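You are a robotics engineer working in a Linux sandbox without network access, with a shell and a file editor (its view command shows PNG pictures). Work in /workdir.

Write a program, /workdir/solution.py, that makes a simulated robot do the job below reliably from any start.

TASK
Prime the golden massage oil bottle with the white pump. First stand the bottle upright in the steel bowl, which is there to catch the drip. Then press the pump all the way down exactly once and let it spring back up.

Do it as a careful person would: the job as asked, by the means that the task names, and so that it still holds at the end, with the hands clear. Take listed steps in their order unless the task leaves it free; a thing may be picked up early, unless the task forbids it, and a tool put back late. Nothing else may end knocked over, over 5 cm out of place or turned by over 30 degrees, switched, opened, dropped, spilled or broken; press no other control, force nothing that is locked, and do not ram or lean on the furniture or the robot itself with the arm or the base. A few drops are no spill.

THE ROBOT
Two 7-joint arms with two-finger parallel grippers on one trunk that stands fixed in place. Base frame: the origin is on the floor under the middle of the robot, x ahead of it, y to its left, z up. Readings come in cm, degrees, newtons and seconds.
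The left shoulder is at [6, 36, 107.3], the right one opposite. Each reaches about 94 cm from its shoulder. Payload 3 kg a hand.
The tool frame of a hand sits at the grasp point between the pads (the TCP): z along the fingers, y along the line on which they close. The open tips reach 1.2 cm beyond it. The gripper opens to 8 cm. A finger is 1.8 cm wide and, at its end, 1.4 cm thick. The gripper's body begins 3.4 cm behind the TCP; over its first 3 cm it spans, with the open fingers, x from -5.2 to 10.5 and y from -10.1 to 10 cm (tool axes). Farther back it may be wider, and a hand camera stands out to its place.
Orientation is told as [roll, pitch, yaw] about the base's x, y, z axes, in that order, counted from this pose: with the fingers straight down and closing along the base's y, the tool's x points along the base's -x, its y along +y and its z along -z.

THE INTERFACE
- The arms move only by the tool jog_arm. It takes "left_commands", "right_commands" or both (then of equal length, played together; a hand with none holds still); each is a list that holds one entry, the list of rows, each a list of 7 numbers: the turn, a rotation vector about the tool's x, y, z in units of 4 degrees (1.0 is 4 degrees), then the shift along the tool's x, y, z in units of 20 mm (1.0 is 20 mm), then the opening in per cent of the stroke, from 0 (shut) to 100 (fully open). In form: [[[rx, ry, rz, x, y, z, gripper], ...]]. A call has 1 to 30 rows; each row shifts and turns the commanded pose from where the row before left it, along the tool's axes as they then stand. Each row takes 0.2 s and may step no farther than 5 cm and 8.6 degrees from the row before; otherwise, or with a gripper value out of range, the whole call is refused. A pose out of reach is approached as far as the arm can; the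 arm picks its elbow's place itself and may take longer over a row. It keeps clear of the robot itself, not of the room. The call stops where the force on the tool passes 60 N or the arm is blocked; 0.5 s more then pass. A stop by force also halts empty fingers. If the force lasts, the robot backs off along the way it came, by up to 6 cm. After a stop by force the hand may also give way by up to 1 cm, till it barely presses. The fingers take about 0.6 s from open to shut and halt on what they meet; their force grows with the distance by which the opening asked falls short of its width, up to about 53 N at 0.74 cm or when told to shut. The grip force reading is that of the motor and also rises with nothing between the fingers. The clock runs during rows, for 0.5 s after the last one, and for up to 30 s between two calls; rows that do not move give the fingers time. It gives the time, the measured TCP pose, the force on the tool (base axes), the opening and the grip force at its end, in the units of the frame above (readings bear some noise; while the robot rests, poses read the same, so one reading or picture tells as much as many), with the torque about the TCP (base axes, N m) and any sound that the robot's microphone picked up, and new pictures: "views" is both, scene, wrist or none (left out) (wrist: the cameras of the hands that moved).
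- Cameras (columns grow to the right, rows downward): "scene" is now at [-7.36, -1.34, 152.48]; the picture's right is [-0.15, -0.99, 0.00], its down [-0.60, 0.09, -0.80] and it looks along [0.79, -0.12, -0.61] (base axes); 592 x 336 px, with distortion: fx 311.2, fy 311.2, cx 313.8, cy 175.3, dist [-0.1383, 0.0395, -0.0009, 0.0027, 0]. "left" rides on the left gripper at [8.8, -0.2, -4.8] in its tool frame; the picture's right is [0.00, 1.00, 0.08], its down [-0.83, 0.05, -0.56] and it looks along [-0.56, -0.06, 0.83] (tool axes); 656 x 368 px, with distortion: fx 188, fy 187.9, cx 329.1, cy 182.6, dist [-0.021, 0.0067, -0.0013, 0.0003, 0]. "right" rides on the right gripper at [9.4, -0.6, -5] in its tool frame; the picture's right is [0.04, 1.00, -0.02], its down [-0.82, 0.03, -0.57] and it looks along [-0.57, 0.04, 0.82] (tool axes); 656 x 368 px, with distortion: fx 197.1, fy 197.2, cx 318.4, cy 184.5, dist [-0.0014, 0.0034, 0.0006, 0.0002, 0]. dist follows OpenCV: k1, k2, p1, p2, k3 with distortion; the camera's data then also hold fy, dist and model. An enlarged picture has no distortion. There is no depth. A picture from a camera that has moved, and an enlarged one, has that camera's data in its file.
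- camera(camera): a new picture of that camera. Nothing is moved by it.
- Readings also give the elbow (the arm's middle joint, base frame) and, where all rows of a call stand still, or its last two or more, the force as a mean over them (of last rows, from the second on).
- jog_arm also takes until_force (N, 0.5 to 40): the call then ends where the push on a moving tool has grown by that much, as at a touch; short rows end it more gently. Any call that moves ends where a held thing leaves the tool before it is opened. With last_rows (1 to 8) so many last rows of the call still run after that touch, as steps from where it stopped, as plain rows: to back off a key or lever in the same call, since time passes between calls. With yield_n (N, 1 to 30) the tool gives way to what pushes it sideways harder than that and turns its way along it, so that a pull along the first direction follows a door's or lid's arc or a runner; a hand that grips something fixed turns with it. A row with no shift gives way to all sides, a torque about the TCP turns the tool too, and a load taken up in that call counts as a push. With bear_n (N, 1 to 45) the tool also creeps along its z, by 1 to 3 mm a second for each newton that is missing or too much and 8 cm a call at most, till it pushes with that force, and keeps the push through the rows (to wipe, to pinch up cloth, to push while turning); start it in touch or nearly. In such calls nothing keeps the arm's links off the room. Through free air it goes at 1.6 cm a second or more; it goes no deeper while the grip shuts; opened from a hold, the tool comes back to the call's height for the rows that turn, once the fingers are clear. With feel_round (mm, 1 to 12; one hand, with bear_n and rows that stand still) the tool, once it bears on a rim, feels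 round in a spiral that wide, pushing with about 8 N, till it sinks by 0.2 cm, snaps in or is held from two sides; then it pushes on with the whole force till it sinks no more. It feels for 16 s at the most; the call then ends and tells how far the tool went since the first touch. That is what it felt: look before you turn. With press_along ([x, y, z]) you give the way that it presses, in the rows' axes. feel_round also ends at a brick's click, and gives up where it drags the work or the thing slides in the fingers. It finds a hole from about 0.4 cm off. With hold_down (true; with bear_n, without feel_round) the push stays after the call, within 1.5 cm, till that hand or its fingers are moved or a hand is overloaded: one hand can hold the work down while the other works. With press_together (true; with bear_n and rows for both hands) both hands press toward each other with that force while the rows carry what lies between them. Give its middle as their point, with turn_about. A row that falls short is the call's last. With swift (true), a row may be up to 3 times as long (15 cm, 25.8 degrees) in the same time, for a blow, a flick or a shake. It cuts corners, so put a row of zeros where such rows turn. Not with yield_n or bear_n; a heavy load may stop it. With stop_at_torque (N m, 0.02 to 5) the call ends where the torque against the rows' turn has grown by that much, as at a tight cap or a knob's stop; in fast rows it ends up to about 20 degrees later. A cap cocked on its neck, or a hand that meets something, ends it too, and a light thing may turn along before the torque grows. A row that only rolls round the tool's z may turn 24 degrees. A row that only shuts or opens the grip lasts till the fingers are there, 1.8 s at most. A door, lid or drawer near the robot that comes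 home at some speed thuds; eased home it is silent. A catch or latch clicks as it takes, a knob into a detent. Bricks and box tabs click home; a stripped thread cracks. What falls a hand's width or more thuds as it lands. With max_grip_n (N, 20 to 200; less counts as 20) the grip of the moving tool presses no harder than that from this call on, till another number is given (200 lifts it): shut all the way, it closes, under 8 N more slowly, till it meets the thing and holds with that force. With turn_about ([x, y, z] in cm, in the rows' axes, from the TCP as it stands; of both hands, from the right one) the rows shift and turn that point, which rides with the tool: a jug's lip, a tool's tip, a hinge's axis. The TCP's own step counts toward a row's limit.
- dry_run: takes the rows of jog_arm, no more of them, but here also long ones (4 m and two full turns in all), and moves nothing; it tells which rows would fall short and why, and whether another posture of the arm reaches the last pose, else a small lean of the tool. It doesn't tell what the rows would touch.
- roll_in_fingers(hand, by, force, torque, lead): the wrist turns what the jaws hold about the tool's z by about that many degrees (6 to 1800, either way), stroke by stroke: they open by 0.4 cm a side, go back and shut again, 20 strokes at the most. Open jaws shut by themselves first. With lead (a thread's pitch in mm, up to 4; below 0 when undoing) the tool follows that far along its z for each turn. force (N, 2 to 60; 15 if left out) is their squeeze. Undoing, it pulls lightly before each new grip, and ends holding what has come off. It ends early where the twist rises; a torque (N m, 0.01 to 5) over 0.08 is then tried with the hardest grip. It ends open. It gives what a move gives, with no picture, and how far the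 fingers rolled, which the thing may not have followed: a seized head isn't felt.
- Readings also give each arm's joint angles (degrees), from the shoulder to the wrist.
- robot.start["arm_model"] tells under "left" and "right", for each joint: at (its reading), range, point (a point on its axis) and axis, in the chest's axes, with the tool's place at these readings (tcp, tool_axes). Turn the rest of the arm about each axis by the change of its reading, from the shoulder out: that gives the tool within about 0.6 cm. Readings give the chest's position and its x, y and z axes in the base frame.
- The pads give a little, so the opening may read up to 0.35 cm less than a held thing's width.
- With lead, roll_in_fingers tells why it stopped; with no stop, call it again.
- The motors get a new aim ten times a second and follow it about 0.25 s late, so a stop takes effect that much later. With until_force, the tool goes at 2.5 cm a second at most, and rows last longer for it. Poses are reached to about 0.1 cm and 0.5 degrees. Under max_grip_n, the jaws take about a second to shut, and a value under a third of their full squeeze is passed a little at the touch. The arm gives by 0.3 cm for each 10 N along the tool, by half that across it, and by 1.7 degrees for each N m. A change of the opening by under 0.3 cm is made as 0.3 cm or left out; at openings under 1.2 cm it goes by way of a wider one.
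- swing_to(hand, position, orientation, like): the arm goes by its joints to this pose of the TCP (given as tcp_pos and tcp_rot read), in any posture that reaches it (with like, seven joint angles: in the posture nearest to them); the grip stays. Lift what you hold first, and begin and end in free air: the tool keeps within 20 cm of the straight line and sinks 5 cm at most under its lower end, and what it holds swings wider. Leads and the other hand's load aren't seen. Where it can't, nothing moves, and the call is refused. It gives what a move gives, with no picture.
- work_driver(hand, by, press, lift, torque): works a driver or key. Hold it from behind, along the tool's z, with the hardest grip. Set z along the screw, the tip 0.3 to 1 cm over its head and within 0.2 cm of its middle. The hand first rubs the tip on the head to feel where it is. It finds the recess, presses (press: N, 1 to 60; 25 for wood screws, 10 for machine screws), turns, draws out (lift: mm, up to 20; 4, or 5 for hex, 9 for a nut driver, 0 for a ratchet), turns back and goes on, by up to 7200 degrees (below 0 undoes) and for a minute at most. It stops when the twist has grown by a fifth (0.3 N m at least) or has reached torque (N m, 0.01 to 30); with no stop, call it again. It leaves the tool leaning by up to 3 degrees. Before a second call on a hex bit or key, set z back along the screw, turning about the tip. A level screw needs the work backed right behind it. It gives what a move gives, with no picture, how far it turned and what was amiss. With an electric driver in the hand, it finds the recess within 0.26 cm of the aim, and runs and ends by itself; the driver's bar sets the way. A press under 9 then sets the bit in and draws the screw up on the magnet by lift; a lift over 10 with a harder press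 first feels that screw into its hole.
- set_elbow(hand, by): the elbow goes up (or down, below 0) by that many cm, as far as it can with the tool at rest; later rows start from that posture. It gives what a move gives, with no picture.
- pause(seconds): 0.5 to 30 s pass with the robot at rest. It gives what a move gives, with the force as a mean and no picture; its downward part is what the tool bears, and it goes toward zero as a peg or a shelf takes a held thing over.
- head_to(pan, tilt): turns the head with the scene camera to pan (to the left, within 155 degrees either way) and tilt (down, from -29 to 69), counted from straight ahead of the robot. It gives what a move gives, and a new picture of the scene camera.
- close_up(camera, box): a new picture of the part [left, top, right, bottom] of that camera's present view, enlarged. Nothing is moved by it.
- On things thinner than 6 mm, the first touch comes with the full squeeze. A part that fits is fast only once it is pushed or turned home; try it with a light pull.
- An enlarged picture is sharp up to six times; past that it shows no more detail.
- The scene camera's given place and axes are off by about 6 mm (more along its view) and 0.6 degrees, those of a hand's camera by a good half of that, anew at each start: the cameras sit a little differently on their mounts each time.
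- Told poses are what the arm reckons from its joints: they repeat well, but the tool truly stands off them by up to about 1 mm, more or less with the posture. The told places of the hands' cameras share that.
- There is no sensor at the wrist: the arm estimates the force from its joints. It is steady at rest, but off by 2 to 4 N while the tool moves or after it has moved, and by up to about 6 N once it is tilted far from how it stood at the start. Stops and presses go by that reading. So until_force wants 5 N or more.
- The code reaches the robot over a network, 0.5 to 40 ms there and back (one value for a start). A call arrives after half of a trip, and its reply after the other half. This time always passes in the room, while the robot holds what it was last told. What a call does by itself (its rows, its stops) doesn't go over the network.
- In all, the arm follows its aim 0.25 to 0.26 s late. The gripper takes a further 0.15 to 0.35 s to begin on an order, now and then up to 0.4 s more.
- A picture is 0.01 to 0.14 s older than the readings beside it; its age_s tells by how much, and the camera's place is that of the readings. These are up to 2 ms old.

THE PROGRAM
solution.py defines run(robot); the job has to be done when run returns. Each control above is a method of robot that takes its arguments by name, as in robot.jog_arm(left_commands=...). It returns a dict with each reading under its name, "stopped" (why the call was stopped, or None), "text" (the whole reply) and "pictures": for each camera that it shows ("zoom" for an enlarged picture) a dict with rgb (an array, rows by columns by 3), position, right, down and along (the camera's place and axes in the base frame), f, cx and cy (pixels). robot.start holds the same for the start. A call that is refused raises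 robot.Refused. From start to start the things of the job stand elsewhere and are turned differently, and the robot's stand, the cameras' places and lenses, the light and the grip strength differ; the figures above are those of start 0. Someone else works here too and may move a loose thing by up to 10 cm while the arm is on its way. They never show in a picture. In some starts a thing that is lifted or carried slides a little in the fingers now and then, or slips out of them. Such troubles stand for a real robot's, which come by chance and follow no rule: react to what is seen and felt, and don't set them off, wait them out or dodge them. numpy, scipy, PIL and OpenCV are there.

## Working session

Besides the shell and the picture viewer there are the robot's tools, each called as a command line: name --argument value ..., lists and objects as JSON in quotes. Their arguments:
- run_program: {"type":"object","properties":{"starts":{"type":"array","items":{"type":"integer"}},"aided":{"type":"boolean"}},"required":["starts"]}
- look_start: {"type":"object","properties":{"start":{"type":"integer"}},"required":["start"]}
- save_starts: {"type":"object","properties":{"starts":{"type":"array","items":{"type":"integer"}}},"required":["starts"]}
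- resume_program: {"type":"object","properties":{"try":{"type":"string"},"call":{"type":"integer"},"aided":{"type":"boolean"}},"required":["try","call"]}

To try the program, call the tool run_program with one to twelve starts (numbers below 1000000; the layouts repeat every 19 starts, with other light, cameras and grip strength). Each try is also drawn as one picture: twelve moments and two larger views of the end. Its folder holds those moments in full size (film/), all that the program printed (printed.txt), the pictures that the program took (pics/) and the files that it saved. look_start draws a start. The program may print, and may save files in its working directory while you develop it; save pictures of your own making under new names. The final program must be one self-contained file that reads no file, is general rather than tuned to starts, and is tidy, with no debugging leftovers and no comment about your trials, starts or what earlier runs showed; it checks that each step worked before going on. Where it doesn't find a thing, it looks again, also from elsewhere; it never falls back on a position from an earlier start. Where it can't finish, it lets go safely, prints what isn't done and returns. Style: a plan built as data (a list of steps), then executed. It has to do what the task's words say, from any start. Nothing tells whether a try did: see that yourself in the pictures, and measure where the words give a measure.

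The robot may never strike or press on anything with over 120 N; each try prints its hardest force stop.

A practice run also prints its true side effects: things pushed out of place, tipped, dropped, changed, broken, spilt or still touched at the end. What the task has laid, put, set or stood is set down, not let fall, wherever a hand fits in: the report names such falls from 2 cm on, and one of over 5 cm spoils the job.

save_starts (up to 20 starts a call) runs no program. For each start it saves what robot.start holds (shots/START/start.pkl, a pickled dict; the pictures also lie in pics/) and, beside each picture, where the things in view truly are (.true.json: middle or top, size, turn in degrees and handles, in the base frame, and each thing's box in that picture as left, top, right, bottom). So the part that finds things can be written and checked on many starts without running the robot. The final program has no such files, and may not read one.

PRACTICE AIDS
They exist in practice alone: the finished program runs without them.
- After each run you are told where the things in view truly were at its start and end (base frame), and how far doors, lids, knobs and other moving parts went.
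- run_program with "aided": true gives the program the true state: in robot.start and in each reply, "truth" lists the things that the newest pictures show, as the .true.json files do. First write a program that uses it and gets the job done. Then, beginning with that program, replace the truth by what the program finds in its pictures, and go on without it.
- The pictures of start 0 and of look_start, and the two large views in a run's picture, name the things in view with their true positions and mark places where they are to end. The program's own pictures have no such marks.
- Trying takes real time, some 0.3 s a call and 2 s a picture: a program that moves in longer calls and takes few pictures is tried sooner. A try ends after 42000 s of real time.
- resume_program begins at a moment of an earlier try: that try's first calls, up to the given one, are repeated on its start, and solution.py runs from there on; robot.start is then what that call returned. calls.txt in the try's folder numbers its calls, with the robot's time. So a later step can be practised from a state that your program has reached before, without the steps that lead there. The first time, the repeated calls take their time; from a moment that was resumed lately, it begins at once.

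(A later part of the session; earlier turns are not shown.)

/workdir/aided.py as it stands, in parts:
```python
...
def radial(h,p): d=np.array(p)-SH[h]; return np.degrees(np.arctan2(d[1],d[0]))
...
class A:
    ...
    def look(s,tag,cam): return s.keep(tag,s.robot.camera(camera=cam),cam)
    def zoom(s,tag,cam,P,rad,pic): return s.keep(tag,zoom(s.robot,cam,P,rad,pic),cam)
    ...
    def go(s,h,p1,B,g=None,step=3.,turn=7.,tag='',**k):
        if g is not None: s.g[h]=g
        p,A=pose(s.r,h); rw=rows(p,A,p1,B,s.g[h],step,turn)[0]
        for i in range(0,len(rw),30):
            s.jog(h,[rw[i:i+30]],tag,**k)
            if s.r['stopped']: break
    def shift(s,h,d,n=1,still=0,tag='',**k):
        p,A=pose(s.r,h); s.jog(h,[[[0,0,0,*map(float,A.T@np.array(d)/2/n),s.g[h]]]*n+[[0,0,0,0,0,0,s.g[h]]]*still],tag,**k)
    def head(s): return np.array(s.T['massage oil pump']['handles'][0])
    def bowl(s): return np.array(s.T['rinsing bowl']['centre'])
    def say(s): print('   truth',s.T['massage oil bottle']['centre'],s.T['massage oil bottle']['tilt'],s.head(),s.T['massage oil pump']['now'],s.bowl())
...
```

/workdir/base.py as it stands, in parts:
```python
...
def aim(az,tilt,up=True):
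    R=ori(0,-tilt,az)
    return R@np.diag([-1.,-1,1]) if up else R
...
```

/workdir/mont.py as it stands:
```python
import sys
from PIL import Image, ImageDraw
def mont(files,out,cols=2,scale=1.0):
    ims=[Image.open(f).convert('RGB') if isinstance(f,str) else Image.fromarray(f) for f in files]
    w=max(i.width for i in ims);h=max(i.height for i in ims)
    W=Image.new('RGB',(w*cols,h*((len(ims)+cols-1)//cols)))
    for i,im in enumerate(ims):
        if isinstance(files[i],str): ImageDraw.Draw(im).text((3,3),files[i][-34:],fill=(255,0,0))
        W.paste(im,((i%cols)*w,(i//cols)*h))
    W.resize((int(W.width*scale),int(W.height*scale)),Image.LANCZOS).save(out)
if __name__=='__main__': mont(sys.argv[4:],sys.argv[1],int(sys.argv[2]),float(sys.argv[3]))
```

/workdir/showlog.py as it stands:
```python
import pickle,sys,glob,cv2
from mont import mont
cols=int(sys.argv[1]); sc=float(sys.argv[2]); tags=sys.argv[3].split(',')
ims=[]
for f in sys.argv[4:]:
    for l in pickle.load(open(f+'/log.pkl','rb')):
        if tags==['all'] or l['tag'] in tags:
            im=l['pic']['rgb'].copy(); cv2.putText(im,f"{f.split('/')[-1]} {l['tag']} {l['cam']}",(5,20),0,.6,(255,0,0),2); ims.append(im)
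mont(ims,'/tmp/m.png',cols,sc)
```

run_program --starts '[1,2,3,4,5,6,7,8,9,13]' --aided true

```text
start 1: the program ran to its end; ended at 67 s after 52 calls; force stops 0; side effects: none; picture: runs/006_start1/film.png
truly, at the start (base frame, cm): massage oil bottle middle [76.4, 2.1, 97.4], turned -76.0 degrees; rinsing bowl middle [62.8, -11.8, 94.0], turned -75.0 degrees; massage oil pump middle [75.7, 1.9, 107.4], slid to -0.0 (shut 0.0, open 1.3); measuring jug middle [62.4, 19.4, 97.8], turned -38.0 degrees
truly, at the end (base frame, cm): massage oil bottle middle [62.8, -11.8, 97.9], turned -72.0 degrees; rinsing bowl middle [62.8, -11.8, 94.0], turned -75.0 degrees; massage oil pump middle [62.2, -12.0, 107.9], slid to -0.0 (shut 0.0, open 1.3); measuring jug middle [62.4, 19.4, 97.8], turned -38.0 degrees; massage stone middle [65.9, -34.4, 91.8], turned 109.0 degrees; massage stone middle [68.0, -42.1, 92.0], turned 112.0 degrees
truly, parts that move: massage oil pump slides from 0 (shut) to 13 (open) mm: -0 at the start, -0 to 13 on the way, -0 at the end; paraffin bath lid turns from 0 (shut) to 92 (open) degrees: -0 at the start, -0 to -0 on the way, -0 at the end; paraffin bath power switch turns from -7 (shut) to 7 (open) degrees: -7 at the start, -7 to -7 on the way, -7 at the end; stone heater dial turns from 0 (shut) to 140 (open) degrees: 0 at the start, 0 to 0 on the way, 0 at the end

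start 2: the program ran to its end; ended at 67 s after 53 calls; force stops 0; side effects: none; picture: runs/006_start2/film.png
truly, at the start (base frame, cm): massage oil bottle middle [61.2, 10.6, 98.6], turned -17.0 degrees; rinsing bowl middle [70.1, -5.5, 95.3], turned 22.0 degrees; massage oil pump middle [61.0, 9.9, 108.7], slid to -0.0 (shut 0.0, open 1.3); measuring jug middle [67.8, 29.9, 99.0], turned -64.0 degrees
truly, at the end (base frame, cm): massage oil bottle middle [70.1, -5.3, 99.1], turned -57.0 degrees; rinsing bowl middle [70.1, -5.5, 95.3], turned 22.0 degrees; massage oil pump middle [69.6, -5.6, 109.2], slid to -0.0 (shut 0.0, open 1.3); measuring jug middle [67.8, 29.9, 99.0], turned -64.0 degrees; massage stone middle [69.0, -29.5, 93.3], turned 102.0 degrees; massage stone middle [69.7, -37.0, 93.2], turned 111.0 degrees; massage stone middle [67.9, -21.5, 93.1], turned 101.0 degrees; stone tray middle [69.3, -33.3, 92.5], turned 96.0 degrees; massage stone middle [70.5, -45.0, 93.3], turned 94.0 degrees
truly, parts that move: massage oil pump slides from 0 (shut) to 13 (open) mm: -0 at the start, -0 to 13 on the way, -0 at the end; paraffin bath power switch turns from -7 (shut) to 7 (open) degrees: -7 at the start, -7 to -7 on the way, -7 at the end; paraffin bath lid turns from 0 (shut) to 92 (open) degrees: -0 at the start, -0 to -0 on the way, -0 at the end; stone heater dial turns from 0 (shut) to 140 (open) degrees: 0 at the start, 0 to 0 on the way, 0 at the end

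start 3: the program ran to its end; ended at 73 s after 57 calls; force stops 0; side effects: rinse bowl tipped; spilled 3 ml or g; rinse bowl was pushed out of place; picture: runs/006_start3/film.png
truly, at the start (base frame, cm): massage oil bottle middle [81.5, 3.1, 97.0], turned 56.0 degrees; rinsing bowl middle [79.3, -11.9, 93.7], turned 108.0 degrees; massage oil pump middle [82.1, 2.7, 107.0], slid to -0.0 (shut 0.0, open 1.3); measuring jug middle [74.6, 17.3, 97.4], turned -31.0 degrees
truly, at the end (base frame, cm): massage oil bottle middle [79.8, -4.3, 98.3], turned 52.0 degrees; rinsing bowl middle [80.3, -6.7, 96.4], turned 112.0 degrees; massage oil pump middle [77.0, -7.1, 107.5], slid to -0.0 (shut 0.0, open 1.3); measuring jug middle [74.6, 17.3, 97.4], turned -31.0 degrees
truly, parts that move: massage oil pump slides from 0 (shut) to 13 (open) mm: -0 at the start, -0 to 13 on the way, -0 at the end; paraffin bath lid turns from 0 (shut) to 92 (open) degrees: -0 at the start, -0 to -0 on the way, -0 at the end; paraffin bath power switch turns from -7 (shut) to 7 (open) degrees: -7 at the start, -7 to -7 on the way, -7 at the end; stone heater dial turns from 0 (shut) to 140 (open) degrees: 0 at the start, 0 to 0 on the way, 0 at the end

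start 4: the program ran to its end; ended at 85 s after 69 calls; force stops 0; side effects: massage oil bottle was let fall 3 cm into its place; picture: runs/006_start4/film.png
truly, at the start (base frame, cm): massage oil bottle middle [78.1, 6.6, 96.9], turned 32.0 degrees; rinsing bowl middle [76.8, -9.7, 93.6], turned 114.0 degrees; massage oil pump middle [78.5, 6.0, 106.9], slid to -0.0 (shut 0.0, open 1.3); measuring jug middle [71.4, 25.3, 97.3], turned -69.0 degrees; massage stone middle [70.1, -28.5, 91.3], turned 112.0 degrees; oil bowl middle [86.9, 24.8, 91.8], turned 51.0 degrees
truly, at the end (base frame, cm): massage oil bottle middle [76.9, -9.0, 97.4], turned 26.0 degrees; rinsing bowl middle [76.7, -8.2, 93.6], turned 115.0 degrees; massage oil pump middle [77.2, -9.6, 107.4], slid to -0.0 (shut 0.0, open 1.3); measuring jug middle [71.4, 25.3, 97.3], turned -69.0 degrees; massage stone middle [70.1, -28.5, 91.3], turned 112.0 degrees
truly, parts that move: massage oil pump slides from 0 (shut) to 13 (open) mm: -0 at the start, -0 to 7.7 on the way, -0 at the end; paraffin bath lid turns from 0 (shut) to 92 (open) degrees: -0 at the start, -0 to -0 on the way, -0 at the end; paraffin bath power switch turns from -7 (shut) to 7 (open) degrees: -7 at the start, -7 to -7 on the way, -7 at the end; stone heater dial turns from 0 (shut) to 140 (open) degrees: 0 at the start, 0 to 0 on the way, 0 at the end

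start 5: the program ran to its end; ended at 65 s after 52 calls; force stops 0; side effects: none; picture: runs/006_start5/film.png
truly, at the start (base frame, cm): massage oil bottle middle [78.2, 5.5, 97.9], turned 177.0 degrees; rinsing bowl middle [68.1, -10.2, 94.6], turned 164.0 degrees; massage oil pump middle [78.2, 6.1, 108.0], slid to -0.0 (shut 0.0, open 1.3); measuring jug middle [70.3, 23.4, 98.3], turned -32.0 degrees
truly, at the end (base frame, cm): massage oil bottle middle [68.2, -10.4, 98.4], turned 134.0 degrees; rinsing bowl middle [68.0, -10.3, 94.6], turned 164.0 degrees; massage oil pump middle [68.6, -9.9, 108.5], slid to -0.0 (shut 0.0, open 1.3); measuring jug middle [70.3, 23.4, 98.3], turned -32.0 degrees; massage stone middle [70.8, -27.9, 92.4], turned 100.0 degrees; massage stone middle [71.8, -35.9, 92.6], turned 100.0 degrees
truly, parts that move: massage oil pump slides from 0 (shut) to 13 (open) mm: -0 at the start, -0 to 13 on the way, -0 at the end; paraffin bath lid turns from 0 (shut) to 92 (open) degrees: -0 at the start, -0 to -0 on the way, -0 at the end; paraffin bath power switch turns from -7 (shut) to 7 (open) degrees: -7 at the start, -7 to -7 on the way, -7 at the end; stone heater dial turns from 0 (shut) to 140 (open) degrees: 0 at the start, 0 to 0 on the way, 0 at the end

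start 6: the program ran to its end; ended at 31 s after 34 calls; force stops 0; side effects: oil tipped; oil was dropped, not set down; massage oil bottle was let fall 8 cm into its place; picture: runs/006_start6/film.png
truly, at the start (base frame, cm): massage oil bottle middle [80.8, 14.3, 97.0], turned -104.0 degrees; rinsing bowl middle [73.3, -3.6, 93.7], turned -7.0 degrees; massage oil pump middle [80.1, 14.5, 107.1], slid to -0.0 (shut 0.0, open 1.3); measuring jug middle [69.9, 27.5, 97.4], turned -71.0 degrees; massage stone middle [75.2, -22.1, 91.4], turned 102.0 degrees
truly, at the end (base frame, cm): massage oil bottle middle [72.1, -6.0, 98.5], turned -117.0 degrees; rinsing bowl middle [73.8, -2.4, 93.7], turned -7.0 degrees; massage oil pump middle [68.3, -11.0, 106.4], slid to -0.0 (shut 0.0, open 1.3); paraffin bath power switch middle [88.6, -0.8, 94.4], turned to -7.0 degrees (shut -7.0, open 7.0); paraffin bath lid middle [100.9, 5.2, 103.9], turned to -0.0 degrees (shut 0.0, open 92.0); massage stone middle [75.2, -22.1, 91.4], turned 102.0 degrees; paraffin bath middle [99.6, 5.1, 96.7], turned -86.0 degrees; measuring jug middle [69.9, 27.5, 97.4], turned -71.0 degrees; massage stone middle [76.3, -30.1, 91.6], turned 105.0 degrees; stone tray middle [76.8, -33.9, 90.9], turned 97.0 degrees; stone heater dial middle [85.1, -35.6, 94.2], turned to 0.0 degrees (shut 0.0, open 140.0); oil bowl middle [89.7, 28.3, 92.0], turned 37.0 degrees; massage stone middle [77.3, -37.6, 91.6], turned 112.0 degrees
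truly, parts that move: massage oil pump slides from 0 (shut) to 13 (open) mm: -0 at the start, -0 to 0.2 on the way, -0 at the end; paraffin bath lid turns from 0 (shut) to 92 (open) degrees: -0 at the start, -0 to -0 on the way, -0 at the end; paraffin bath power switch turns from -7 (shut) to 7 (open) degrees: -7 at the start, -7 to -7 on the way, -7 at the end; stone heater dial turns from 0 (shut) to 140 (open) degrees: 0 at the start, 0 to 0 on the way, 0 at the end

start 7: the program ran to its end; ended at 69 s after 59 calls; force stops 0; side effects: none; picture: runs/006_start7/film.png
truly, at the start (base frame, cm): massage oil bottle middle [76.0, 13.0, 98.1], turned -158.0 degrees; rinsing bowl middle [73.2, -2.4, 94.8], turned 109.0 degrees; massage oil pump middle [75.8, 13.6, 108.2], slid to -0.0 (shut 0.0, open 1.3); measuring jug middle [68.5, 24.9, 98.5], turned -110.0 degrees
truly, at the end (base frame, cm): massage oil bottle middle [73.5, -2.5, 98.6], turned -133.0 degrees; rinsing bowl middle [73.2, -2.4, 94.8], turned 109.0 degrees; massage oil pump middle [73.0, -2.1, 108.7], slid to -0.0 (shut 0.0, open 1.3); measuring jug middle [68.5, 24.9, 98.5], turned -110.0 degrees; massage stone middle [66.5, -29.9, 92.7], turned 110.0 degrees; massage stone middle [64.6, -22.1, 92.6], turned 108.0 degrees; massage stone middle [68.2, -37.3, 92.8], turned 117.0 degrees; stone tray middle [67.3, -33.7, 92.0], turned 102.0 degrees; massage stone middle [69.8, -45.2, 92.7], turned 100.0 degrees
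truly, parts that move: massage oil pump slides from 0 (shut) to 13 (open) mm: -0 at the start, -0 to 13 on the way, -0 at the end; paraffin bath lid turns from 0 (shut) to 92 (open) degrees: -0 at the start, -0 to -0 on the way, -0 at the end; paraffin bath power switch turns from -7 (shut) to 7 (open) degrees: -7 at the start, -7 to -7 on the way, -7 at the end; stone heater dial turns from 0 (shut) to 140 (open) degrees: 0 at the start, 0 to 0 on the way, 0 at the end

start 8: the program ran to its end; ended at 64 s after 51 calls; force stops 0; side effects: none; picture: runs/006_start8/film.png
truly, at the start (base frame, cm): massage oil bottle middle [76.2, -1.3, 97.6], turned 160.0 degrees; rinsing bowl middle [68.5, -16.3, 94.3], turned -115.0 degrees; massage oil pump middle [76.4, -0.7, 107.6], slid to -0.0 (shut 0.0, open 1.3)
truly, at the end (base frame, cm): massage oil bottle middle [68.3, -16.2, 98.1], turned 120.0 degrees; rinsing bowl middle [68.5, -16.1, 94.3], turned -115.0 degrees; massage oil pump middle [68.9, -15.8, 108.1], slid to -0.0 (shut 0.0, open 1.3); massage stone middle [66.6, -35.3, 92.0], turned 86.0 degrees; massage stone middle [65.6, -43.3, 92.3], turned 87.0 degrees; stone tray middle [64.9, -47.0, 91.5], turned 81.0 degrees; massage stone middle [64.4, -50.8, 92.2], turned 96.0 degrees; measuring jug middle [74.9, 16.5, 98.0], turned -91.0 degrees
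truly, parts that move: massage oil pump slides from 0 (shut) to 13 (open) mm: -0 at the start, -0 to 13 on the way, -0 at the end; paraffin bath lid turns from 0 (shut) to 92 (open) degrees: -0 at the start, -0 to -0 on the way, -0 at the end; paraffin bath power switch turns from -7 (shut) to 7 (open) degrees: -7 at the start, -7 to -7 on the way, -7 at the end; stone heater dial turns from 0 (shut) to 140 (open) degrees: 0 at the start, 0 to 0 on the way, 0 at the end

start 9: the program ran to its end; ended at 71 s after 54 calls; force stops 0; side effects: none; picture: runs/006_start9/film.png
truly, at the start (base frame, cm): massage oil bottle middle [66.0, 11.6, 97.9], turned -15.0 degrees; rinsing bowl middle [80.5, 0.0, 94.6], turned 107.0 degrees; massage oil pump middle [65.8, 11.0, 107.9], slid to -0.0 (shut 0.0, open 1.3); measuring jug middle [77.2, 30.4, 98.3], turned -19.0 degrees; massage stone middle [74.2, -20.8, 92.3], turned 99.0 degrees; massage stone middle [74.9, -28.8, 92.5], turned 102.0 degrees; stone tray middle [75.2, -32.7, 91.8], turned 94.0 degrees
truly, at the end (base frame, cm): massage oil bottle middle [80.6, 0.1, 98.4], turned -53.0 degrees; rinsing bowl middle [80.5, 0.0, 94.6], turned 107.0 degrees; massage oil pump middle [80.1, -0.3, 108.4], slid to -0.0 (shut 0.0, open 1.3); measuring jug middle [77.2, 30.4, 98.3], turned -19.0 degrees
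truly, parts that move: massage oil pump slides from 0 (shut) to 13 (open) mm: -0 at the start, -0 to 13 on the way, -0 at the end; paraffin bath power switch turns from -7 (shut) to 7 (open) degrees: -7 at the start, -7 to -7 on the way, -7 at the end; paraffin bath lid turns from 0 (shut) to 92 (open) degrees: -0 at the start, -0 to -0 on the way, -0 at the end; stone heater dial turns from 0 (shut) to 140 (open) degrees: 0 at the start, 0 to 0 on the way, 0 at the end

start 13: the program ran to its end; ended at 69 s after 54 calls; force stops 0; side effects: none; picture: runs/006_start13/film.png
truly, at the start (base frame, cm): massage oil bottle middle [80.7, -5.1, 98.4], turned 86.0 degrees; rinsing bowl middle [69.4, -20.8, 95.1], turned -9.0 degrees; massage oil pump middle [81.4, -5.2, 108.5], slid to -0.0 (shut 0.0, open 1.3); measuring jug middle [80.9, 8.6, 98.8], turned -45.0 degrees
truly, at the end (base frame, cm): massage oil bottle middle [69.7, -20.7, 98.9], turned 97.0 degrees; rinsing bowl middle [69.7, -20.6, 95.1], turned -9.0 degrees; massage oil pump middle [70.4, -20.6, 109.0], slid to -0.0 (shut 0.0, open 1.3); massage stone middle [73.2, -40.4, 92.9], turned 87.0 degrees
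truly, parts that move: massage oil pump slides from 0 (shut) to 13 (open) mm: -0 at the start, -0 to 13 on the way, -0 at the end; paraffin bath power switch turns from -7 (shut) to 7 (open) degrees: -7 at the start, -7 to -7 on the way, -7 at the end; paraffin bath lid turns from 0 (shut) to 92 (open) degrees: -0 at the start, -0 to -0 on the way, -0 at the end; stone heater dial turns from 0 (shut) to 140 (open) degrees: 0 at the start, 0 to 0 on the way, 0 at the end
```

```bash
cd /workdir; for s in 3 4 6; do echo == $s; sed -n '/^at/,/^abovepump/p' runs/006_start$s/out.txt | sed 's/None \[\]//' | cut -c1-220 | head -24; done; for s in 1 2 5 7 8 9 13; do echo == $s; sed -n '/^shut/,/^low/p' runs/006_start$s/out.txt | grep -v ^lift | sed 's/None \[\]//' | cut -c1-150 | head -4; done
```

```text
== 3
at 16.5 left [81.52, 3.2, 107.14] [0.3, 50.0, 146.5] F [-2.9, -2.3, -0.1] w 7.99 0.0 
   truth [81.5, 3.1, 97.0] 0 [ 81.5   3.1 108. ] -0.0 [ 79.3 -11.9  93.7]
shut 18.3 left [81.51, 3.17, 107.14] [-0.3, 49.8, 146.1] F [-2.6, -3.6, -2.5] w 3.0 56.0 
lift 20.2 left [81.61, 3.2, 108.59] [-0.1, 49.7, 146.2] F [-2.0, -2.4, -8.1] w 3.0 56.0 
lift 22.2 left [81.54, 3.23, 111.58] [-0.1, 49.7, 146.2] F [-4.0, -2.1, -6.8] w 3.0 55.6 
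lift 24.1 left [81.54, 3.23, 116.62] [-0.1, 49.7, 146.2] F [-2.7, -1.4, -6.6] w 3.0 55.6 
   truth [81.6, 3.1, 106.5] 0 [ 81.7   3.2 117.5] -0.0 [ 79.3 -11.9  93.7]
over 26.1 left [80.32, -5.04, 116.64] [0.4, 50.0, 146.8] F [-1.7, -1.7, -6.9] w 3.0 56.3 None ['left hand out of reach, approached as far as the arm can: row 7 (row 7: joint 1 at its end (1 is at the shoulder); short by 
   truth [80.4, -5.2, 106.5] 1 [ 80.4  -5.  117.5] -0.0 [ 79.3 -11.9  93.7]
low 26.9 left [80.29, -5.02, 116.61] [0.4, 50.0, 146.7] F [-3.4, -1.7, -6.8] w 3.0 56.3 None ['left hand out of reach, approached as far as the arm can: row 1 (row 1: joint 1 at its end (1 is at the shoulder); short by 0
   truth [80.4, -5.1, 106.5] 1 [ 80.4  -5.  117.5] -0.0 [ 79.3 -11.9  93.7]
down 28.3 left [80.28, -5.08, 116.36] [0.4, 50.0, 146.7] F [-4.2, -1.4, -5.4] w 3.0 56.2 
down 29.6 left [80.31, -5.02, 116.09] [0.4, 50.0, 146.7] F [-1.9, -3.8, -7.4] w 3.0 56.4 
down 31.0 left [80.3, -5.08, 115.82] [0.4, 50.0, 146.7] F [-2.7, 0.4, -5.5] w 3.0 55.9 
down 32.3 left [80.34, -5.09, 115.59] [0.4, 50.0, 146.7] F [-2.6, -0.4, -7.7] w 3.0 56.0 
down 33.6 left [80.32, -5.07, 115.35] [0.4, 50.0, 146.7] F [-2.0, -2.6, -5.7] w 3.0 55.7 
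down 35.0 left [80.28, -5.08, 115.1] [0.4, 50.0, 146.7] F [-2.7, -0.8, -5.3] w 3.0 55.7 
down 36.3 left [80.32, -5.11, 114.83] [0.4, 50.0, 146.7] F [-1.5, -2.2, -6.4] w 3.0 55.7 
down 37.6 left [80.29, -5.05, 114.58] [0.4, 50.0, 146.7] F [-0.8, -1.7, -6.0] w 3.0 55.5 
down 39.0 left [80.35, -5.09, 114.36] [0.4, 50.0, 146.7] F [-3.0, -4.0, -7.5] w 3.0 56.4 
down 40.3 left [80.3, -5.03, 114.18] [0.3, 50.1, 147.2] F [-3.8, -3.5, -3.0] w 3.0 56.4 
open 42.5 left [80.33, -5.04, 114.23] [0.4, 50.1, 147.2] F [-3.7, -3.3, -0.9] w 7.97 0.1 
back 44.4 left [76.42, -2.57, 117.99] [-0.3, 49.9, 146.7] F [-3.7, -2.0, -0.9] w 7.97 0.1 
   truth [80.0, -4.0, 98.3] 17 [ 77.3  -5.8 108.8] -0.0 [80.3 -6.6 96.5]
== 4
at 16.9 left [78.12, 6.74, 107.1] [0.2, 39.9, 133.2] F [0.8, 1.5, 2.1] w 8.0 0.1 
   truth [69.6, 7.2, 96.9] 0 [ 69.6   7.2 107.9] -0.0 [76.8 -9.7 93.6]
hover 18.6 left [67.2, 9.62, 119.9] [-0.3, 40.1, 132.6] F [1.6, 0.8, 2.7] w 8.0 0.0 
   truth [69.6, 7.2, 96.9] 0 [ 69.6   7.2 107.9] -0.0 [76.8 -9.7 93.6]
pre 19.8 left [67.58, 9.47, 111.88] [-0.1, 40.1, 132.7] F [1.0, 1.4, 3.2] w 8.0 0.1 
   truth [69.6, 7.2, 96.9] 0 [ 69.6   7.2 107.9] -0.0 [76.8 -9.7 93.6]
at 21.6 left [69.56, 7.21, 107.08] [0.5, 39.7, 133.1] F [0.4, 0.7, 2.3] w 8.0 0.1 
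   truth [69.6, 7.2, 96.9] 0 [ 69.6   7.2 107.9] -0.0 [76.8 -9.7 93.6]
shut 23.3 left [69.57, 7.24, 107.1] [0.6, 39.7, 133.1] F [1.7, 1.4, 2.9] w 2.98 64.3 
lift 25.2 left [69.61, 7.22, 108.6] [0.5, 39.7, 133.1] F [0.8, 0.4, -4.5] w 2.98 63.7 
lift 27.2 left [69.52, 7.23, 111.6] [0.5, 39.7, 133.1] F [2.0, 0.6, -3.9] w 2.98 64.5 
lift 29.1 left [69.49, 7.14, 116.55] [0.1, 39.8, 132.8] F [1.1, -0.1, -4.7] w 2.98 63.8 
   truth [69.6, 7.2, 106.4] 0 [ 69.5   7.1 117.4] -0.0 [76.8 -9.7 93.6]
over 32.6 left [75.47, -6.69, 116.77] [0.1, 39.8, 144.9] F [1.3, 0.7, -3.6] w 2.98 64.6 None ['left hand out of reach, approached as far as the arm can: row 11 (row 11: joint 1 at its end (1 is at the shoulder); short by
   truth [75.8, -6.7, 106.1] 3 [ 75.2  -6.5 117.1] -0.0 [76.8 -9.7 93.6]
low 34.1 left [75.68, -6.61, 116.48] [0.1, 39.8, 144.9] F [1.3, 0.7, -2.8] w 2.98 63.9 None ['left hand out of reach, approached as far as the arm can: row 1 (row 1: joint 1 at its end (1 is at the shoulder); short by 0.
   truth [76.0, -6.6, 105.8] 3 [ 75.4  -6.4 116.9] -0.0 [76.8 -9.7 93.6]
down 35.5 left [75.7, -6.54, 116.21] [0.1, 39.8, 144.9] F [0.8, 0.3, -3.1] w 2.98 63.6 
down 36.8 left [75.7, -6.59, 115.92] [0.1, 39.8, 144.9] F [1.2, 1.0, -3.0] w 2.98 64.1 
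down 38.1 left [75.67, -6.55, 115.69] [0.1, 39.8, 144.9] F [0.4, 0.8, -2.9] w 2.98 64.2 
down 39.5 left [75.68, -6.58, 115.44] [0.1, 39.8, 144.9] F [0.3, 0.2, -2.5] w 2.98 64.1 
down 40.8 left [75.65, -6.62, 115.2] [0.1, 39.8, 144.9] F [0.5, 0.6, -2.9] w 2.98 64.5 
down 42.1 left [75.66, -6.54, 114.94] [0.1, 39.8, 144.9] F [0.6, 0.5, -3.4] w 2.98 64.0 
down 43.4 left [75.72, -6.56, 114.68] [0.1, 39.8, 144.9] F [0.1, 0.9, -3.3] w 2.98 63.9 
== 6
at 15.4 left [80.77, 14.22, 107.27] [0.0, 40.3, 163.7] F [0.1, 0.3, -3.1] w 8.0 0.0 
   truth [83.2, 7.2, 97.0] 0 [ 83.2   7.2 108.1] -0.0 [73.3 -3.6 93.7]
hover 17.0 left [79.87, 8.22, 120.12] [0.2, 39.7, 164.0] F [0.1, 1.3, -3.7] w 8.0 0.0 
   truth [83.0, 7.0, 97.0] 0 [ 83.    7.  108.1] -0.0 [73.3 -3.6 93.7]
pre 18.4 left [80.39, 8.01, 112.04] [0.0, 40.2, 163.9] F [0.8, 1.1, -2.6] w 8.0 0.1 
   truth [83.0, 7.0, 97.0] 0 [ 83.    7.  108.1] -0.0 [73.3 -3.6 93.7]
at 20.2 left [83.19, 7.25, 107.28] [0.0, 40.2, 163.8] F [0.9, -0.2, -2.6] w 8.0 0.0 
   truth [83.0, 7.0, 97.0] 0 [ 83.    7.  108.1] -0.0 [73.3 -3.6 93.7]
shut 22.0 left [83.17, 7.21, 107.28] [-0.7, 40.1, 163.4] F [1.5, -1.0, -2.1] w 3.02 31.5 
lift 23.9 left [83.16, 7.25, 108.78] [-0.5, 40.1, 163.6] F [0.9, 0.6, -9.7] w 3.02 31.7 
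lift 25.8 left [83.2, 7.25, 111.74] [-0.5, 40.1, 163.6] F [0.5, 0.5, -9.9] w 3.02 31.8 
lift 27.8 left [83.17, 7.28, 116.8] [-0.5, 40.1, 163.6] F [1.3, 0.4, -9.5] w 3.02 31.5 
   truth [83.1, 7.2, 106.6] 0 [ 83.1   7.2 117.6] -0.0 [73.3 -3.6 93.7]
over 30.3 left [73.36, -3.61, 116.93] [0.0, 40.0, 149.6] F [1.6, 2.7, -3.0] w 0.0 22.5 stopped in row 10 (left hand): the held thing left the tool; the commanded pose is now the measured one ['heard: thud', 'stopped in r
   truth [72.0, -6.0, 98.6] 38 [ 68.4 -11.8 107.2] -0.0 [73.8 -2.4 93.7]
over 31.2 left [73.77, -2.36, 116.83] [0.1, 40.0, 150.5] F [1.2, 2.1, -2.1] w 0.0 22.5 
   truth [72.1, -6.0, 98.5] 38 [ 68.5 -11.9 107.2] -0.0 [73.8 -2.4 93.7]
== 1
shut 17.7 right [76.43, 2.08, 107.54] [0.1, 39.9, -161.2] F [0.7, -1.5, 2.8] w 3.04 39.4 
   truth [76.3, 2.2, 106.8] 0 [ 76.3   2.2 117.9] -0.0 [ 62.8 -11.8  94. ]
over 26.8 right [62.81, -11.81, 117.11] [0.1, 40.2, -156.9] F [2.9, 0.3, -4.7] w 3.0 39.1 
   truth [62.8, -11.8, 106.7] 0 [ 62.8 -11.8 117.8] -0.0 [ 62.8 -11.8  94. ]
== 2
shut 17.6 right [61.2, 10.49, 108.89] [0.0, 39.9, -114.7] F [-2.8, -0.9, -0.2] w 3.0 66.0 
   truth [61.2, 10.5, 108.2] 0 [ 61.3  10.5 119.3] -0.0 [70.1 -5.5 95.3]
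over 26.4 right [70.06, -5.54, 118.46] [0.5, 40.1, -154.4] F [-3.2, -0.9, -6.2] w 3.0 65.8 
   truth [70.2, -5.5, 108.2] 0 [ 70.1  -5.5 119.3] -0.0 [70.1 -5.5 95.3]
== 5
shut 17.8 right [78.18, 5.52, 108.24] [-0.3, 44.9, -115.4] F [0.5, 0.9, 0.0] w 3.0 50.8 
   truth [78.2, 5.3, 105.6] 0 [ 78.2   5.3 116.7] -0.0 [ 68.1 -10.2  94.6]
over 25.9 right [68.0, -10.1, 117.64] [-0.3, 45.2, -157.8] F [1.0, 1.5, -5.8] w 3.0 50.9 
   truth [68.0, -10.1, 107.4] 0 [ 68.  -10.1 118.4] -0.0 [ 68.1 -10.2  94.6]
== 7
shut 21.5 left [72.85, 16.51, 108.31] [-0.1, 39.8, 126.9] F [-4.4, -0.8, -0.8] w 2.98 58.9 
   truth [73.1, 16.5, 107.2] 2 [ 72.8  16.7 118.3] -0.0 [73.2 -2.4 94.8]
over 30.4 left [73.14, -2.34, 117.79] [-0.1, 39.9, 150.1] F [-1.9, -0.7, -8.4] w 2.98 58.0 
   truth [73.3, -2.3, 107.2] 2 [ 73.   -2.2 118.2] -0.0 [73.2 -2.4 94.8]
== 8
shut 17.4 right [76.26, -1.35, 107.88] [-0.1, 40.0, -123.7] F [1.8, -3.0, 1.9] w 3.03 39.8 
   truth [76.2, -1.3, 107.1] 0 [ 76.1  -1.3 118.1] -0.0 [ 68.5 -16.3  94.3]
over 26.0 right [68.52, -16.29, 117.45] [0.0, 39.9, -162.6] F [-0.8, -0.4, -4.7] w 3.01 40.7 
   truth [68.4, -16.3, 106.9] 0 [ 68.4 -16.2 117.9] -0.0 [ 68.5 -16.3  94.3]
== 9
shut 18.4 right [65.99, 11.61, 108.12] [0.4, 40.0, -116.3] F [-0.1, 1.4, -0.2] w 3.02 42.5 
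   truth [65.9, 11.5, 107.4] 0 [ 66.   11.5 118.5] -0.0 [80.5  0.  94.6]
over 27.4 right [80.6, 0.0, 117.64] [-0.1, 39.7, -154.0] F [0.1, -0.2, -6.9] w 3.02 43.2 
   truth [80.5, 0.1, 107.5] 0 [ 80.6   0.  118.5] -0.0 [80.5  0.  94.6]
== 13
shut 18.7 right [80.64, -5.1, 108.72] [-0.2, 40.2, -177.7] F [1.4, -1.1, -0.4] w 3.01 35.1 
   truth [80.7, -5.1, 107.9] 0 [ 80.8  -5.1 119. ] -0.0 [ 69.4 -20.8  95.1]
over 27.7 right [69.44, -20.87, 118.15] [0.2, 39.9, -166.3] F [1.3, -1.8, -5.5] w 3.01 34.6 
   truth [69.5, -20.9, 107.9] 1 [ 69.6 -20.8 118.9] -0.0 [ 69.4 -20.8  95.1]
```

View /workdir/runs/006_start6/film.png

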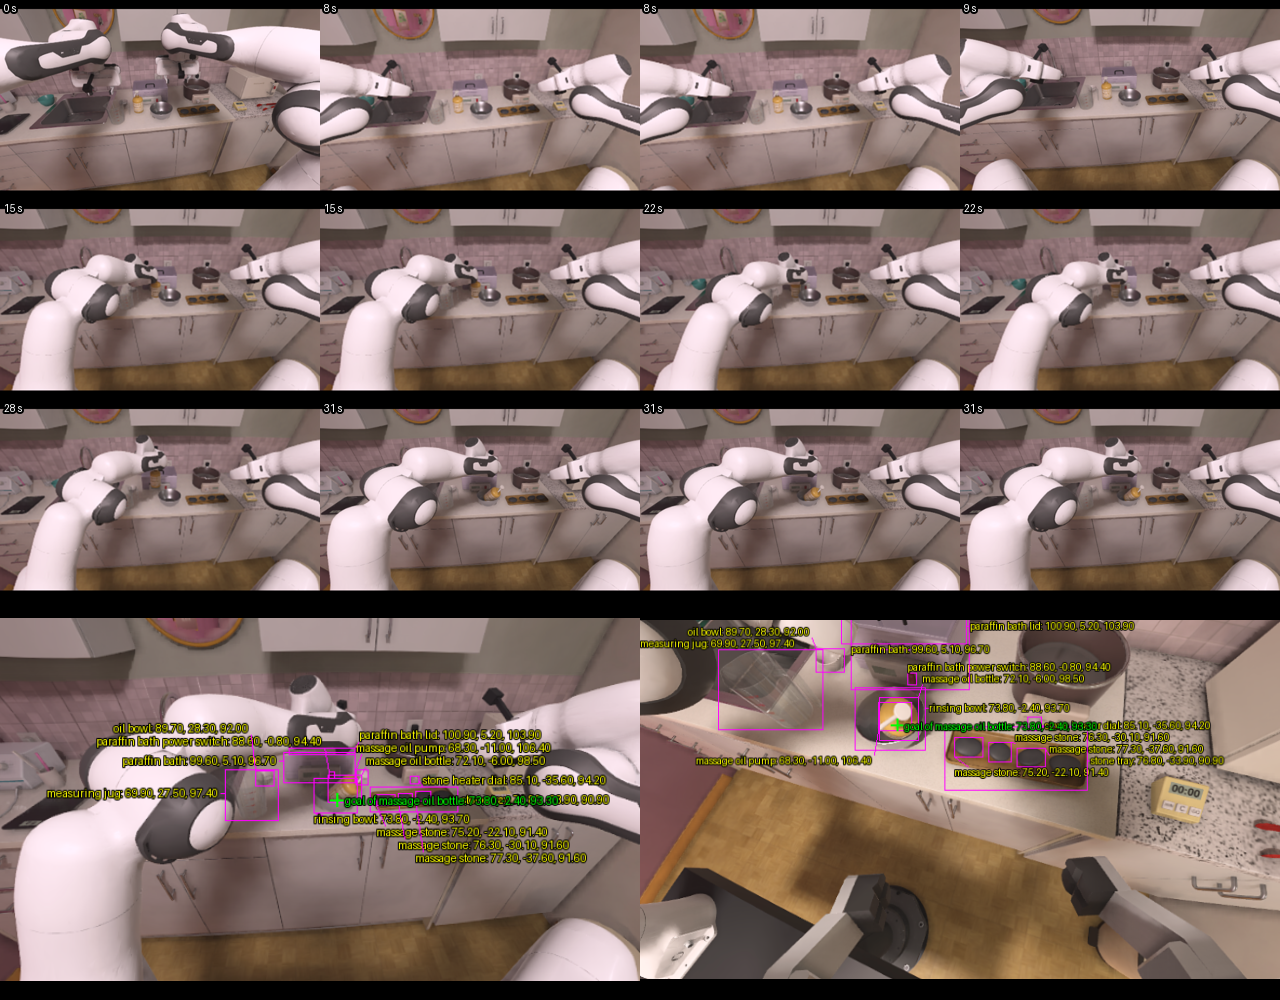

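```bash
cd /workdir; cat runs/006_start6/calls.txt | tr '\n' ';'; grep -h "reach" runs/006_start{1,2,5,7,8,9,13}/out.txt | cut -c1-400; python3 - <<'E'
import pickle
for s in (3,4,6):
    for l in pickle.load(open(f'runs/006_start{s}/log.pkl','rb')):
        if l['tag'] in('survey','hover','at','lifted','over') and l['cam']=='left': print(s,l['tag'],l['r']['left_joint angles'],l['r']['left_elbow'])
E
for s in 1 2 5 7 8 9 13; do grep -E '^(abovepump|press)' runs/006_start$s/out.txt | python3 -c "
import sys,re
print($s,[(float(m[3]),float(m[9])) for m in (re.findall(r'-?\d+\.\d+',l) for l in sys.stdin)])"; done
```

```text
1 1.9 s jog_arm;2 4.9 s jog_arm;3 7.8 s jog_arm;4 8.9 s head_to;5 9.0 s close_up;6 9.0 s camera;7 9.1 s camera;8 12.3 s jog_arm;9 12.4 s camera;10 12.4 s close_up;11 12.4 s close_up;12 13.6 s jog_arm;13 13.6 s camera;14 15.4 s jog_arm;15 15.4 s camera;16 17.0 s jog_arm;17 17.0 s camera;18 17.1 s close_up;19 17.1 s close_up;20 18.4 s jog_arm;21 18.4 s camera;22 20.2 s jog_arm;23 20.2 s camera;24 22.0 s jog_arm;25 23.9 s jog_arm;26 25.8 s jog_arm;27 27.8 s jog_arm;28 27.8 s camera;29 30.3 s jog_arm;30 30.4 s camera;31 31.2 s jog_arm;32 31.3 s camera;33 31.3 s camera;34 31.4 s camera;lift 22.8 right [78.24, 5.29, 115.94] [-0.2, 44.9, -115.4] F [-0.2, 1.7, -6.8] w 3.0 50.3 None ['right hand out of reach, approached as far as the arm can: row 3 (row 3: joint 1 at its end (1 is at the shoulder); short by 0.5 cm and 0.0 degrees)']
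3 survey [27.4, -58.5, -22.7, 154.9, -7.7, 27.4, -194.2] [-12.92, 49.41, 130.3]
3 hover [156.8, -32.5, -124.4, 90.2, -34.1, 22.5, -172.0] [27.87, 38.0, 131.51]
3 at [160.8, -50.5, -126.1, 84.5, -62.0, 18.2, -156.3] [34.09, 38.8, 123.7]
3 lifted [157.7, -47.8, -116.5, 80.2, -56.1, 29.1, -162.8] [32.8, 39.0, 125.8]
3 over [163.7, -71.9, -89.4, 70.3, -94.2, 50.5, -151.8] [37.09, 36.51, 117.21]
4 survey [24.0, -57.3, -19.3, 154.9, -0.9, 27.2, -198.9] [-13.3, 47.59, 130.87]
4 hover [140.8, -37.0, -106.3, 91.8, -27.4, 39.1, -193.4] [27.2, 43.1, 131.21]
4 at [149.5, -49.2, -115.1, 92.0, -43.1, 30.1, -185.4] [32.4, 42.9, 125.29]
4 hover [119.3, -35.8, -86.1, 110.6, -34.6, 35.5, -184.0] [22.0, 47.7, 133.32]
4 at [136.7, -38.7, -108.2, 112.4, -42.2, 21.8, -179.8] [27.21, 45.2, 130.39]
4 lifted [130.6, -36.1, -96.9, 106.9, -35.5, 32.6, -183.3] [24.9, 45.4, 132.3]
4 over [163.7, -64.8, -91.5, 73.9, -82.5, 59.2, -152.6] [35.79, 36.1, 120.6]
6 survey [39.6, -63.9, -32.6, 153.3, -30.9, 31.9, -177.5] [-10.71, 55.58, 127.4]
6 hover [61.2, 20.8, -51.2, 95.5, 28.2, 33.0, -197.2] [19.4, 24.99, 134.99]
6 at [40.1, 29.0, -26.1, 96.5, 29.4, 18.5, -199.6] [25.01, 24.71, 131.3]
6 hover [48.7, 26.3, -34.5, 83.2, 18.6, 35.5, -185.1] [22.79, 23.98, 132.6]
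6 at [42.8, 37.9, -27.6, 83.3, 25.6, 23.4, -189.8] [27.09, 21.7, 127.7]
6 lifted [42.6, 33.8, -29.5, 75.8, 19.6, 34.6, -185.2] [26.1, 22.99, 129.58]
6 over [51.8, 23.7, -25.0, 89.4, 17.7, 29.6, -190.5] [20.81, 22.78, 133.2]
6 over [51.0, 23.2, -25.0, 90.2, 17.7, 29.2, -190.7] [20.91, 23.19, 133.41]
1 [(111.2, 2.8), (110.63, 2.6), (110.34, 6.6), (110.11, 12.8), (109.9, 18.4), (109.69, 23.9), (109.5, 28.1), (109.29, 33.0), (109.09, 39.2), (109.08, 47.9)]
2 [(112.43, 1.3), (111.93, 1.0), (111.47, 2.6), (111.1, 5.8), (110.73, 8.2), (110.38, 11.2), (110.35, 20.1), (110.34, 29.8), (110.33, 39.4), (110.3, 49.5)]
5 [(111.62, -1.5), (111.19, -1.1), (110.74, 1.9), (110.36, 4.7), (109.99, 7.9), (109.66, 12.8), (109.65, 23.0), (109.64, 32.8), (109.64, 44.0)]
7 [(111.86, -4.1), (111.41, -2.3), (111.01, 1.1), (110.72, 3.7), (110.41, 7.8), (110.15, 10.7), (109.85, 15.4), (109.84, 22.0), (109.83, 30.8), (109.82, 39.5)]
8 [(111.41, -0.1), (110.9, 0.0), (110.63, 6.2), (110.42, 13.4), (110.18, 18.4), (109.95, 25.9), (109.74, 32.0), (109.49, 38.9), (109.38, 49.1)]
9 [(111.68, -0.2), (111.2, -0.2), (110.74, 1.7), (110.37, 4.7), (110.0, 6.6), (109.67, 9.3), (109.65, 15.9), (109.64, 23.9), (109.64, 31.6), (109.63, 39.5), (109.62, 47.0)]
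13 [(112.2, 0.7), (111.69, 0.3), (111.43, 3.2), (111.26, 7.2), (111.06, 11.9), (110.88, 17.9), (110.68, 24.7), (110.49, 28.1), (110.31, 33.8), (110.14, 38.9), (110.12, 46.5)]
```

```bash
cd /workdir; sed '/^def job/,$d' aided.py > lib.py; cat base.py lib.py > solution.py; cat >> solution.py <<'E'
def job(a,robot):
    h='left';o='right'; a.look('x',h); a.say(); b=a.head(); az=-14; tilt=22; R=aim(az,tilt)
    a.go(o,b+[-8,-24,0],aim(70,100),tag='side')
    a.go(h,b+[0,0,4],R,tag='pre')
    g=b+[0,0,-2.7]
    a.go(h,g,R,step=1,tag='at'); c=a.look('at',h); a.say()
    a.g[h]=0; a.shift(h,[0,0,0],still=2,tag='shut',max_grip_n=200); a.look('shut',h); a.say()
    c=a.look('side',o); a.zoom('sidez',o,g,5,c)
    for dz in (1.5,3,5):
        a.shift(h,[0,0,dz],n=4,still=3,tag='lift')
    a.look('lifted',h); a.say()
    a.go(o,b+[-25,-36,12],aim(50,90),tag='side')
    w=a.bowl(); top=np.array([*w[:2],g[2]+9.5]); R=aim(radial(h,top),tilt)
    a.go(h,top,R,step=1.5,turn=4,tag='over'); a.look('over',h); a.say()
    a.go(h,top-[0,0,7],R,step=1,tag='low'); a.look('low',h); a.say()
    f0=a.r[h+'_wrist_force'][2]
    for k in range(14):
        a.shift(h,[0,0,-.25],still=3,tag='down')
        if a.r[h+'_wrist_force'][2]-f0>3: break
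    a.look('down',h); a.say()
E
```

```text
(no output)
```

resume_program --try "006_start6" --call 21 --aided true

```text
start 6: the program ran to its end; ended at 49 s after 26 calls; force stops 0; side effects: oil pump is still touched; picture: runs/007_start6/film.png
truly, at the start (base frame, cm): massage oil bottle middle [80.8, 14.3, 97.0], turned -104.0 degrees; rinsing bowl middle [73.3, -3.6, 93.7], turned -7.0 degrees; massage oil pump middle [80.1, 14.5, 107.1], slid to -0.0 (shut 0.0, open 1.3); measuring jug middle [69.9, 27.5, 97.4], turned -71.0 degrees; massage stone middle [75.2, -22.1, 91.4], turned 102.0 degrees
truly, at the end (base frame, cm): massage oil bottle middle [73.5, -4.0, 97.7], turned -118.0 degrees; rinsing bowl middle [73.2, -3.5, 93.7], turned -7.0 degrees; massage oil pump middle [72.5, -3.4, 107.6], slid to 0.08 (shut 0.0, open 1.3); paraffin bath power switch middle [88.6, -0.8, 94.4], turned to -7.0 degrees (shut -7.0, open 7.0); massage stone middle [75.2, -22.1, 91.4], turned 102.0 degrees; paraffin bath lid middle [100.9, 5.2, 103.9], turned to -0.0 degrees (shut 0.0, open 92.0); massage stone middle [76.3, -30.1, 91.6], turned 105.0 degrees; paraffin bath middle [99.6, 5.1, 96.7], turned -86.0 degrees; measuring jug middle [69.9, 27.5, 97.4], turned -71.0 degrees; stone tray middle [76.8, -33.9, 90.9], turned 97.0 degrees; massage stone middle [77.3, -37.6, 91.6], turned 112.0 degrees; stone heater dial middle [85.1, -35.6, 94.2], turned to 0.0 degrees (shut 0.0, open 140.0); massage stone middle [78.3, -45.6, 91.6], turned 95.0 degrees; oil bowl middle [89.7, 28.3, 92.0], turned 37.0 degrees; stone heater middle [99.8, -38.0, 96.6], turned -86.0 degrees
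truly, parts that move: massage oil pump slides from 0 (shut) to 13 (open) mm: -0 at the start, -0 to 0.8 on the way, 0.8 at the end; paraffin bath lid turns from 0 (shut) to 92 (open) degrees: -0 at the start, -0 to -0 on the way, -0 at the end; paraffin bath power switch turns from -7 (shut) to 7 (open) degrees: -7 at the start, -7 to -7 on the way, -7 at the end; stone heater dial turns from 0 (shut) to 140 (open) degrees: 0 at the start, 0 to 0 on the way, 0 at the end
```

```bash
cd /workdir; d=$(ls -d runs/* | tail -1); sed 's/None \[\]//' $d/out.txt | cut -c1-300; python3 showlog.py 2 0.9 shut,sidez,over,down $d
```

```text
   truth [83.0, 7.0, 97.0] 0 [ 83.    7.  108.1] -0.0 [73.3 -3.6 93.7]
side 21.8 right [67.95, -20.95, 113.0] [-73.7, 86.6, 165.1] F [-0.9, -0.7, -1.4] w 8.0 0.2 None ['right hand out of reach, approached as far as the arm can: row 10 (row 10: joint 2, 7 at its end (1 is at the shoulder); short by 0.4 cm and 1.0 degrees)']
pre 22.9 left [82.96, 7.0, 112.09] [-0.3, 21.8, 166.3] F [-0.2, -0.2, -1.9] w 8.0 0.1 
at 24.9 left [83.02, 6.97, 105.46] [-0.2, 21.9, 165.7] F [-0.4, -0.6, -1.6] w 8.0 0.1 
   truth [83.0, 7.0, 97.0] 0 [ 83.    7.  108.1] -0.0 [73.3 -3.6 93.7]
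shut 26.8 left [83.03, 6.97, 105.4] [0.1, 22.0, 165.8] F [-0.2, 0.0, -2.5] w 0.93 31.9 
   truth [83.0, 6.9, 97.0] 0 [ 83.    6.9 108.1] 0.0 [73.3 -3.6 93.7]
lift 28.9 left [83.02, 6.98, 106.91] [0.1, 22.0, 165.8] F [1.1, 0.9, -7.7] w 0.93 32.1 
lift 30.9 left [83.05, 7.02, 109.85] [0.1, 22.0, 165.8] F [1.5, 1.3, -7.1] w 0.93 32.0 
lift 32.8 left [83.04, 6.99, 114.9] [0.1, 22.0, 165.8] F [0.3, -0.5, -7.9] w 0.93 31.7 
   truth [83.0, 6.9, 106.5] 0 [ 83.    6.9 117.6] -0.0 [73.3 -3.6 93.7]
side 34.5 right [57.98, -29.05, 120.05] [-117.1, 89.9, 112.8] F [-0.3, -0.6, -0.9] w 8.0 0.1 
over 37.1 left [73.4, -3.46, 114.88] [-0.2, 22.2, 149.6] F [0.0, 2.2, -7.3] w 1.07 32.1 
   truth [73.8, -3.9, 106.1] 4 [ 73.2  -3.4 117.1] -0.0 [73.3 -3.6 93.7]
low 39.0 left [73.23, -3.63, 107.88] [0.1, 21.8, 149.7] F [-0.1, 1.1, -7.8] w 1.05 31.9 
   truth [73.5, -4.1, 99.1] 3 [ 73.1  -3.6 110.1] -0.0 [73.3 -3.6 93.7]
down 40.4 left [73.23, -3.68, 107.67] [0.1, 21.7, 149.7] F [0.3, 1.0, -7.6] w 1.05 31.7 
down 41.8 left [73.17, -3.7, 107.38] [0.1, 21.7, 149.7] F [0.5, 1.2, -7.7] w 1.05 32.1 
down 43.1 left [73.23, -3.65, 107.18] [0.1, 21.7, 149.7] F [0.3, 1.5, -8.1] w 1.05 31.9 
down 44.5 left [73.19, -3.67, 106.87] [0.1, 21.7, 149.7] F [0.2, 1.0, -8.1] w 1.02 30.9 
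down 45.8 left [73.19, -3.73, 106.63] [0.1, 21.7, 149.7] F [-0.4, 1.4, -7.5] w 1.02 32.3 
down 47.1 left [73.23, -3.66, 106.47] [0.2, 21.8, 149.7] F [0.0, 0.4, -4.8] w 1.02 32.0 
down 48.5 left [73.19, -3.67, 106.36] [0.2, 21.7, 149.7] F [0.8, -0.4, -0.6] w 0.97 31.7 
   truth [73.5, -4.0, 97.7] 3 [ 73.   -3.7 108.7] 0.08 [73.2 -3.5 93.7]
```

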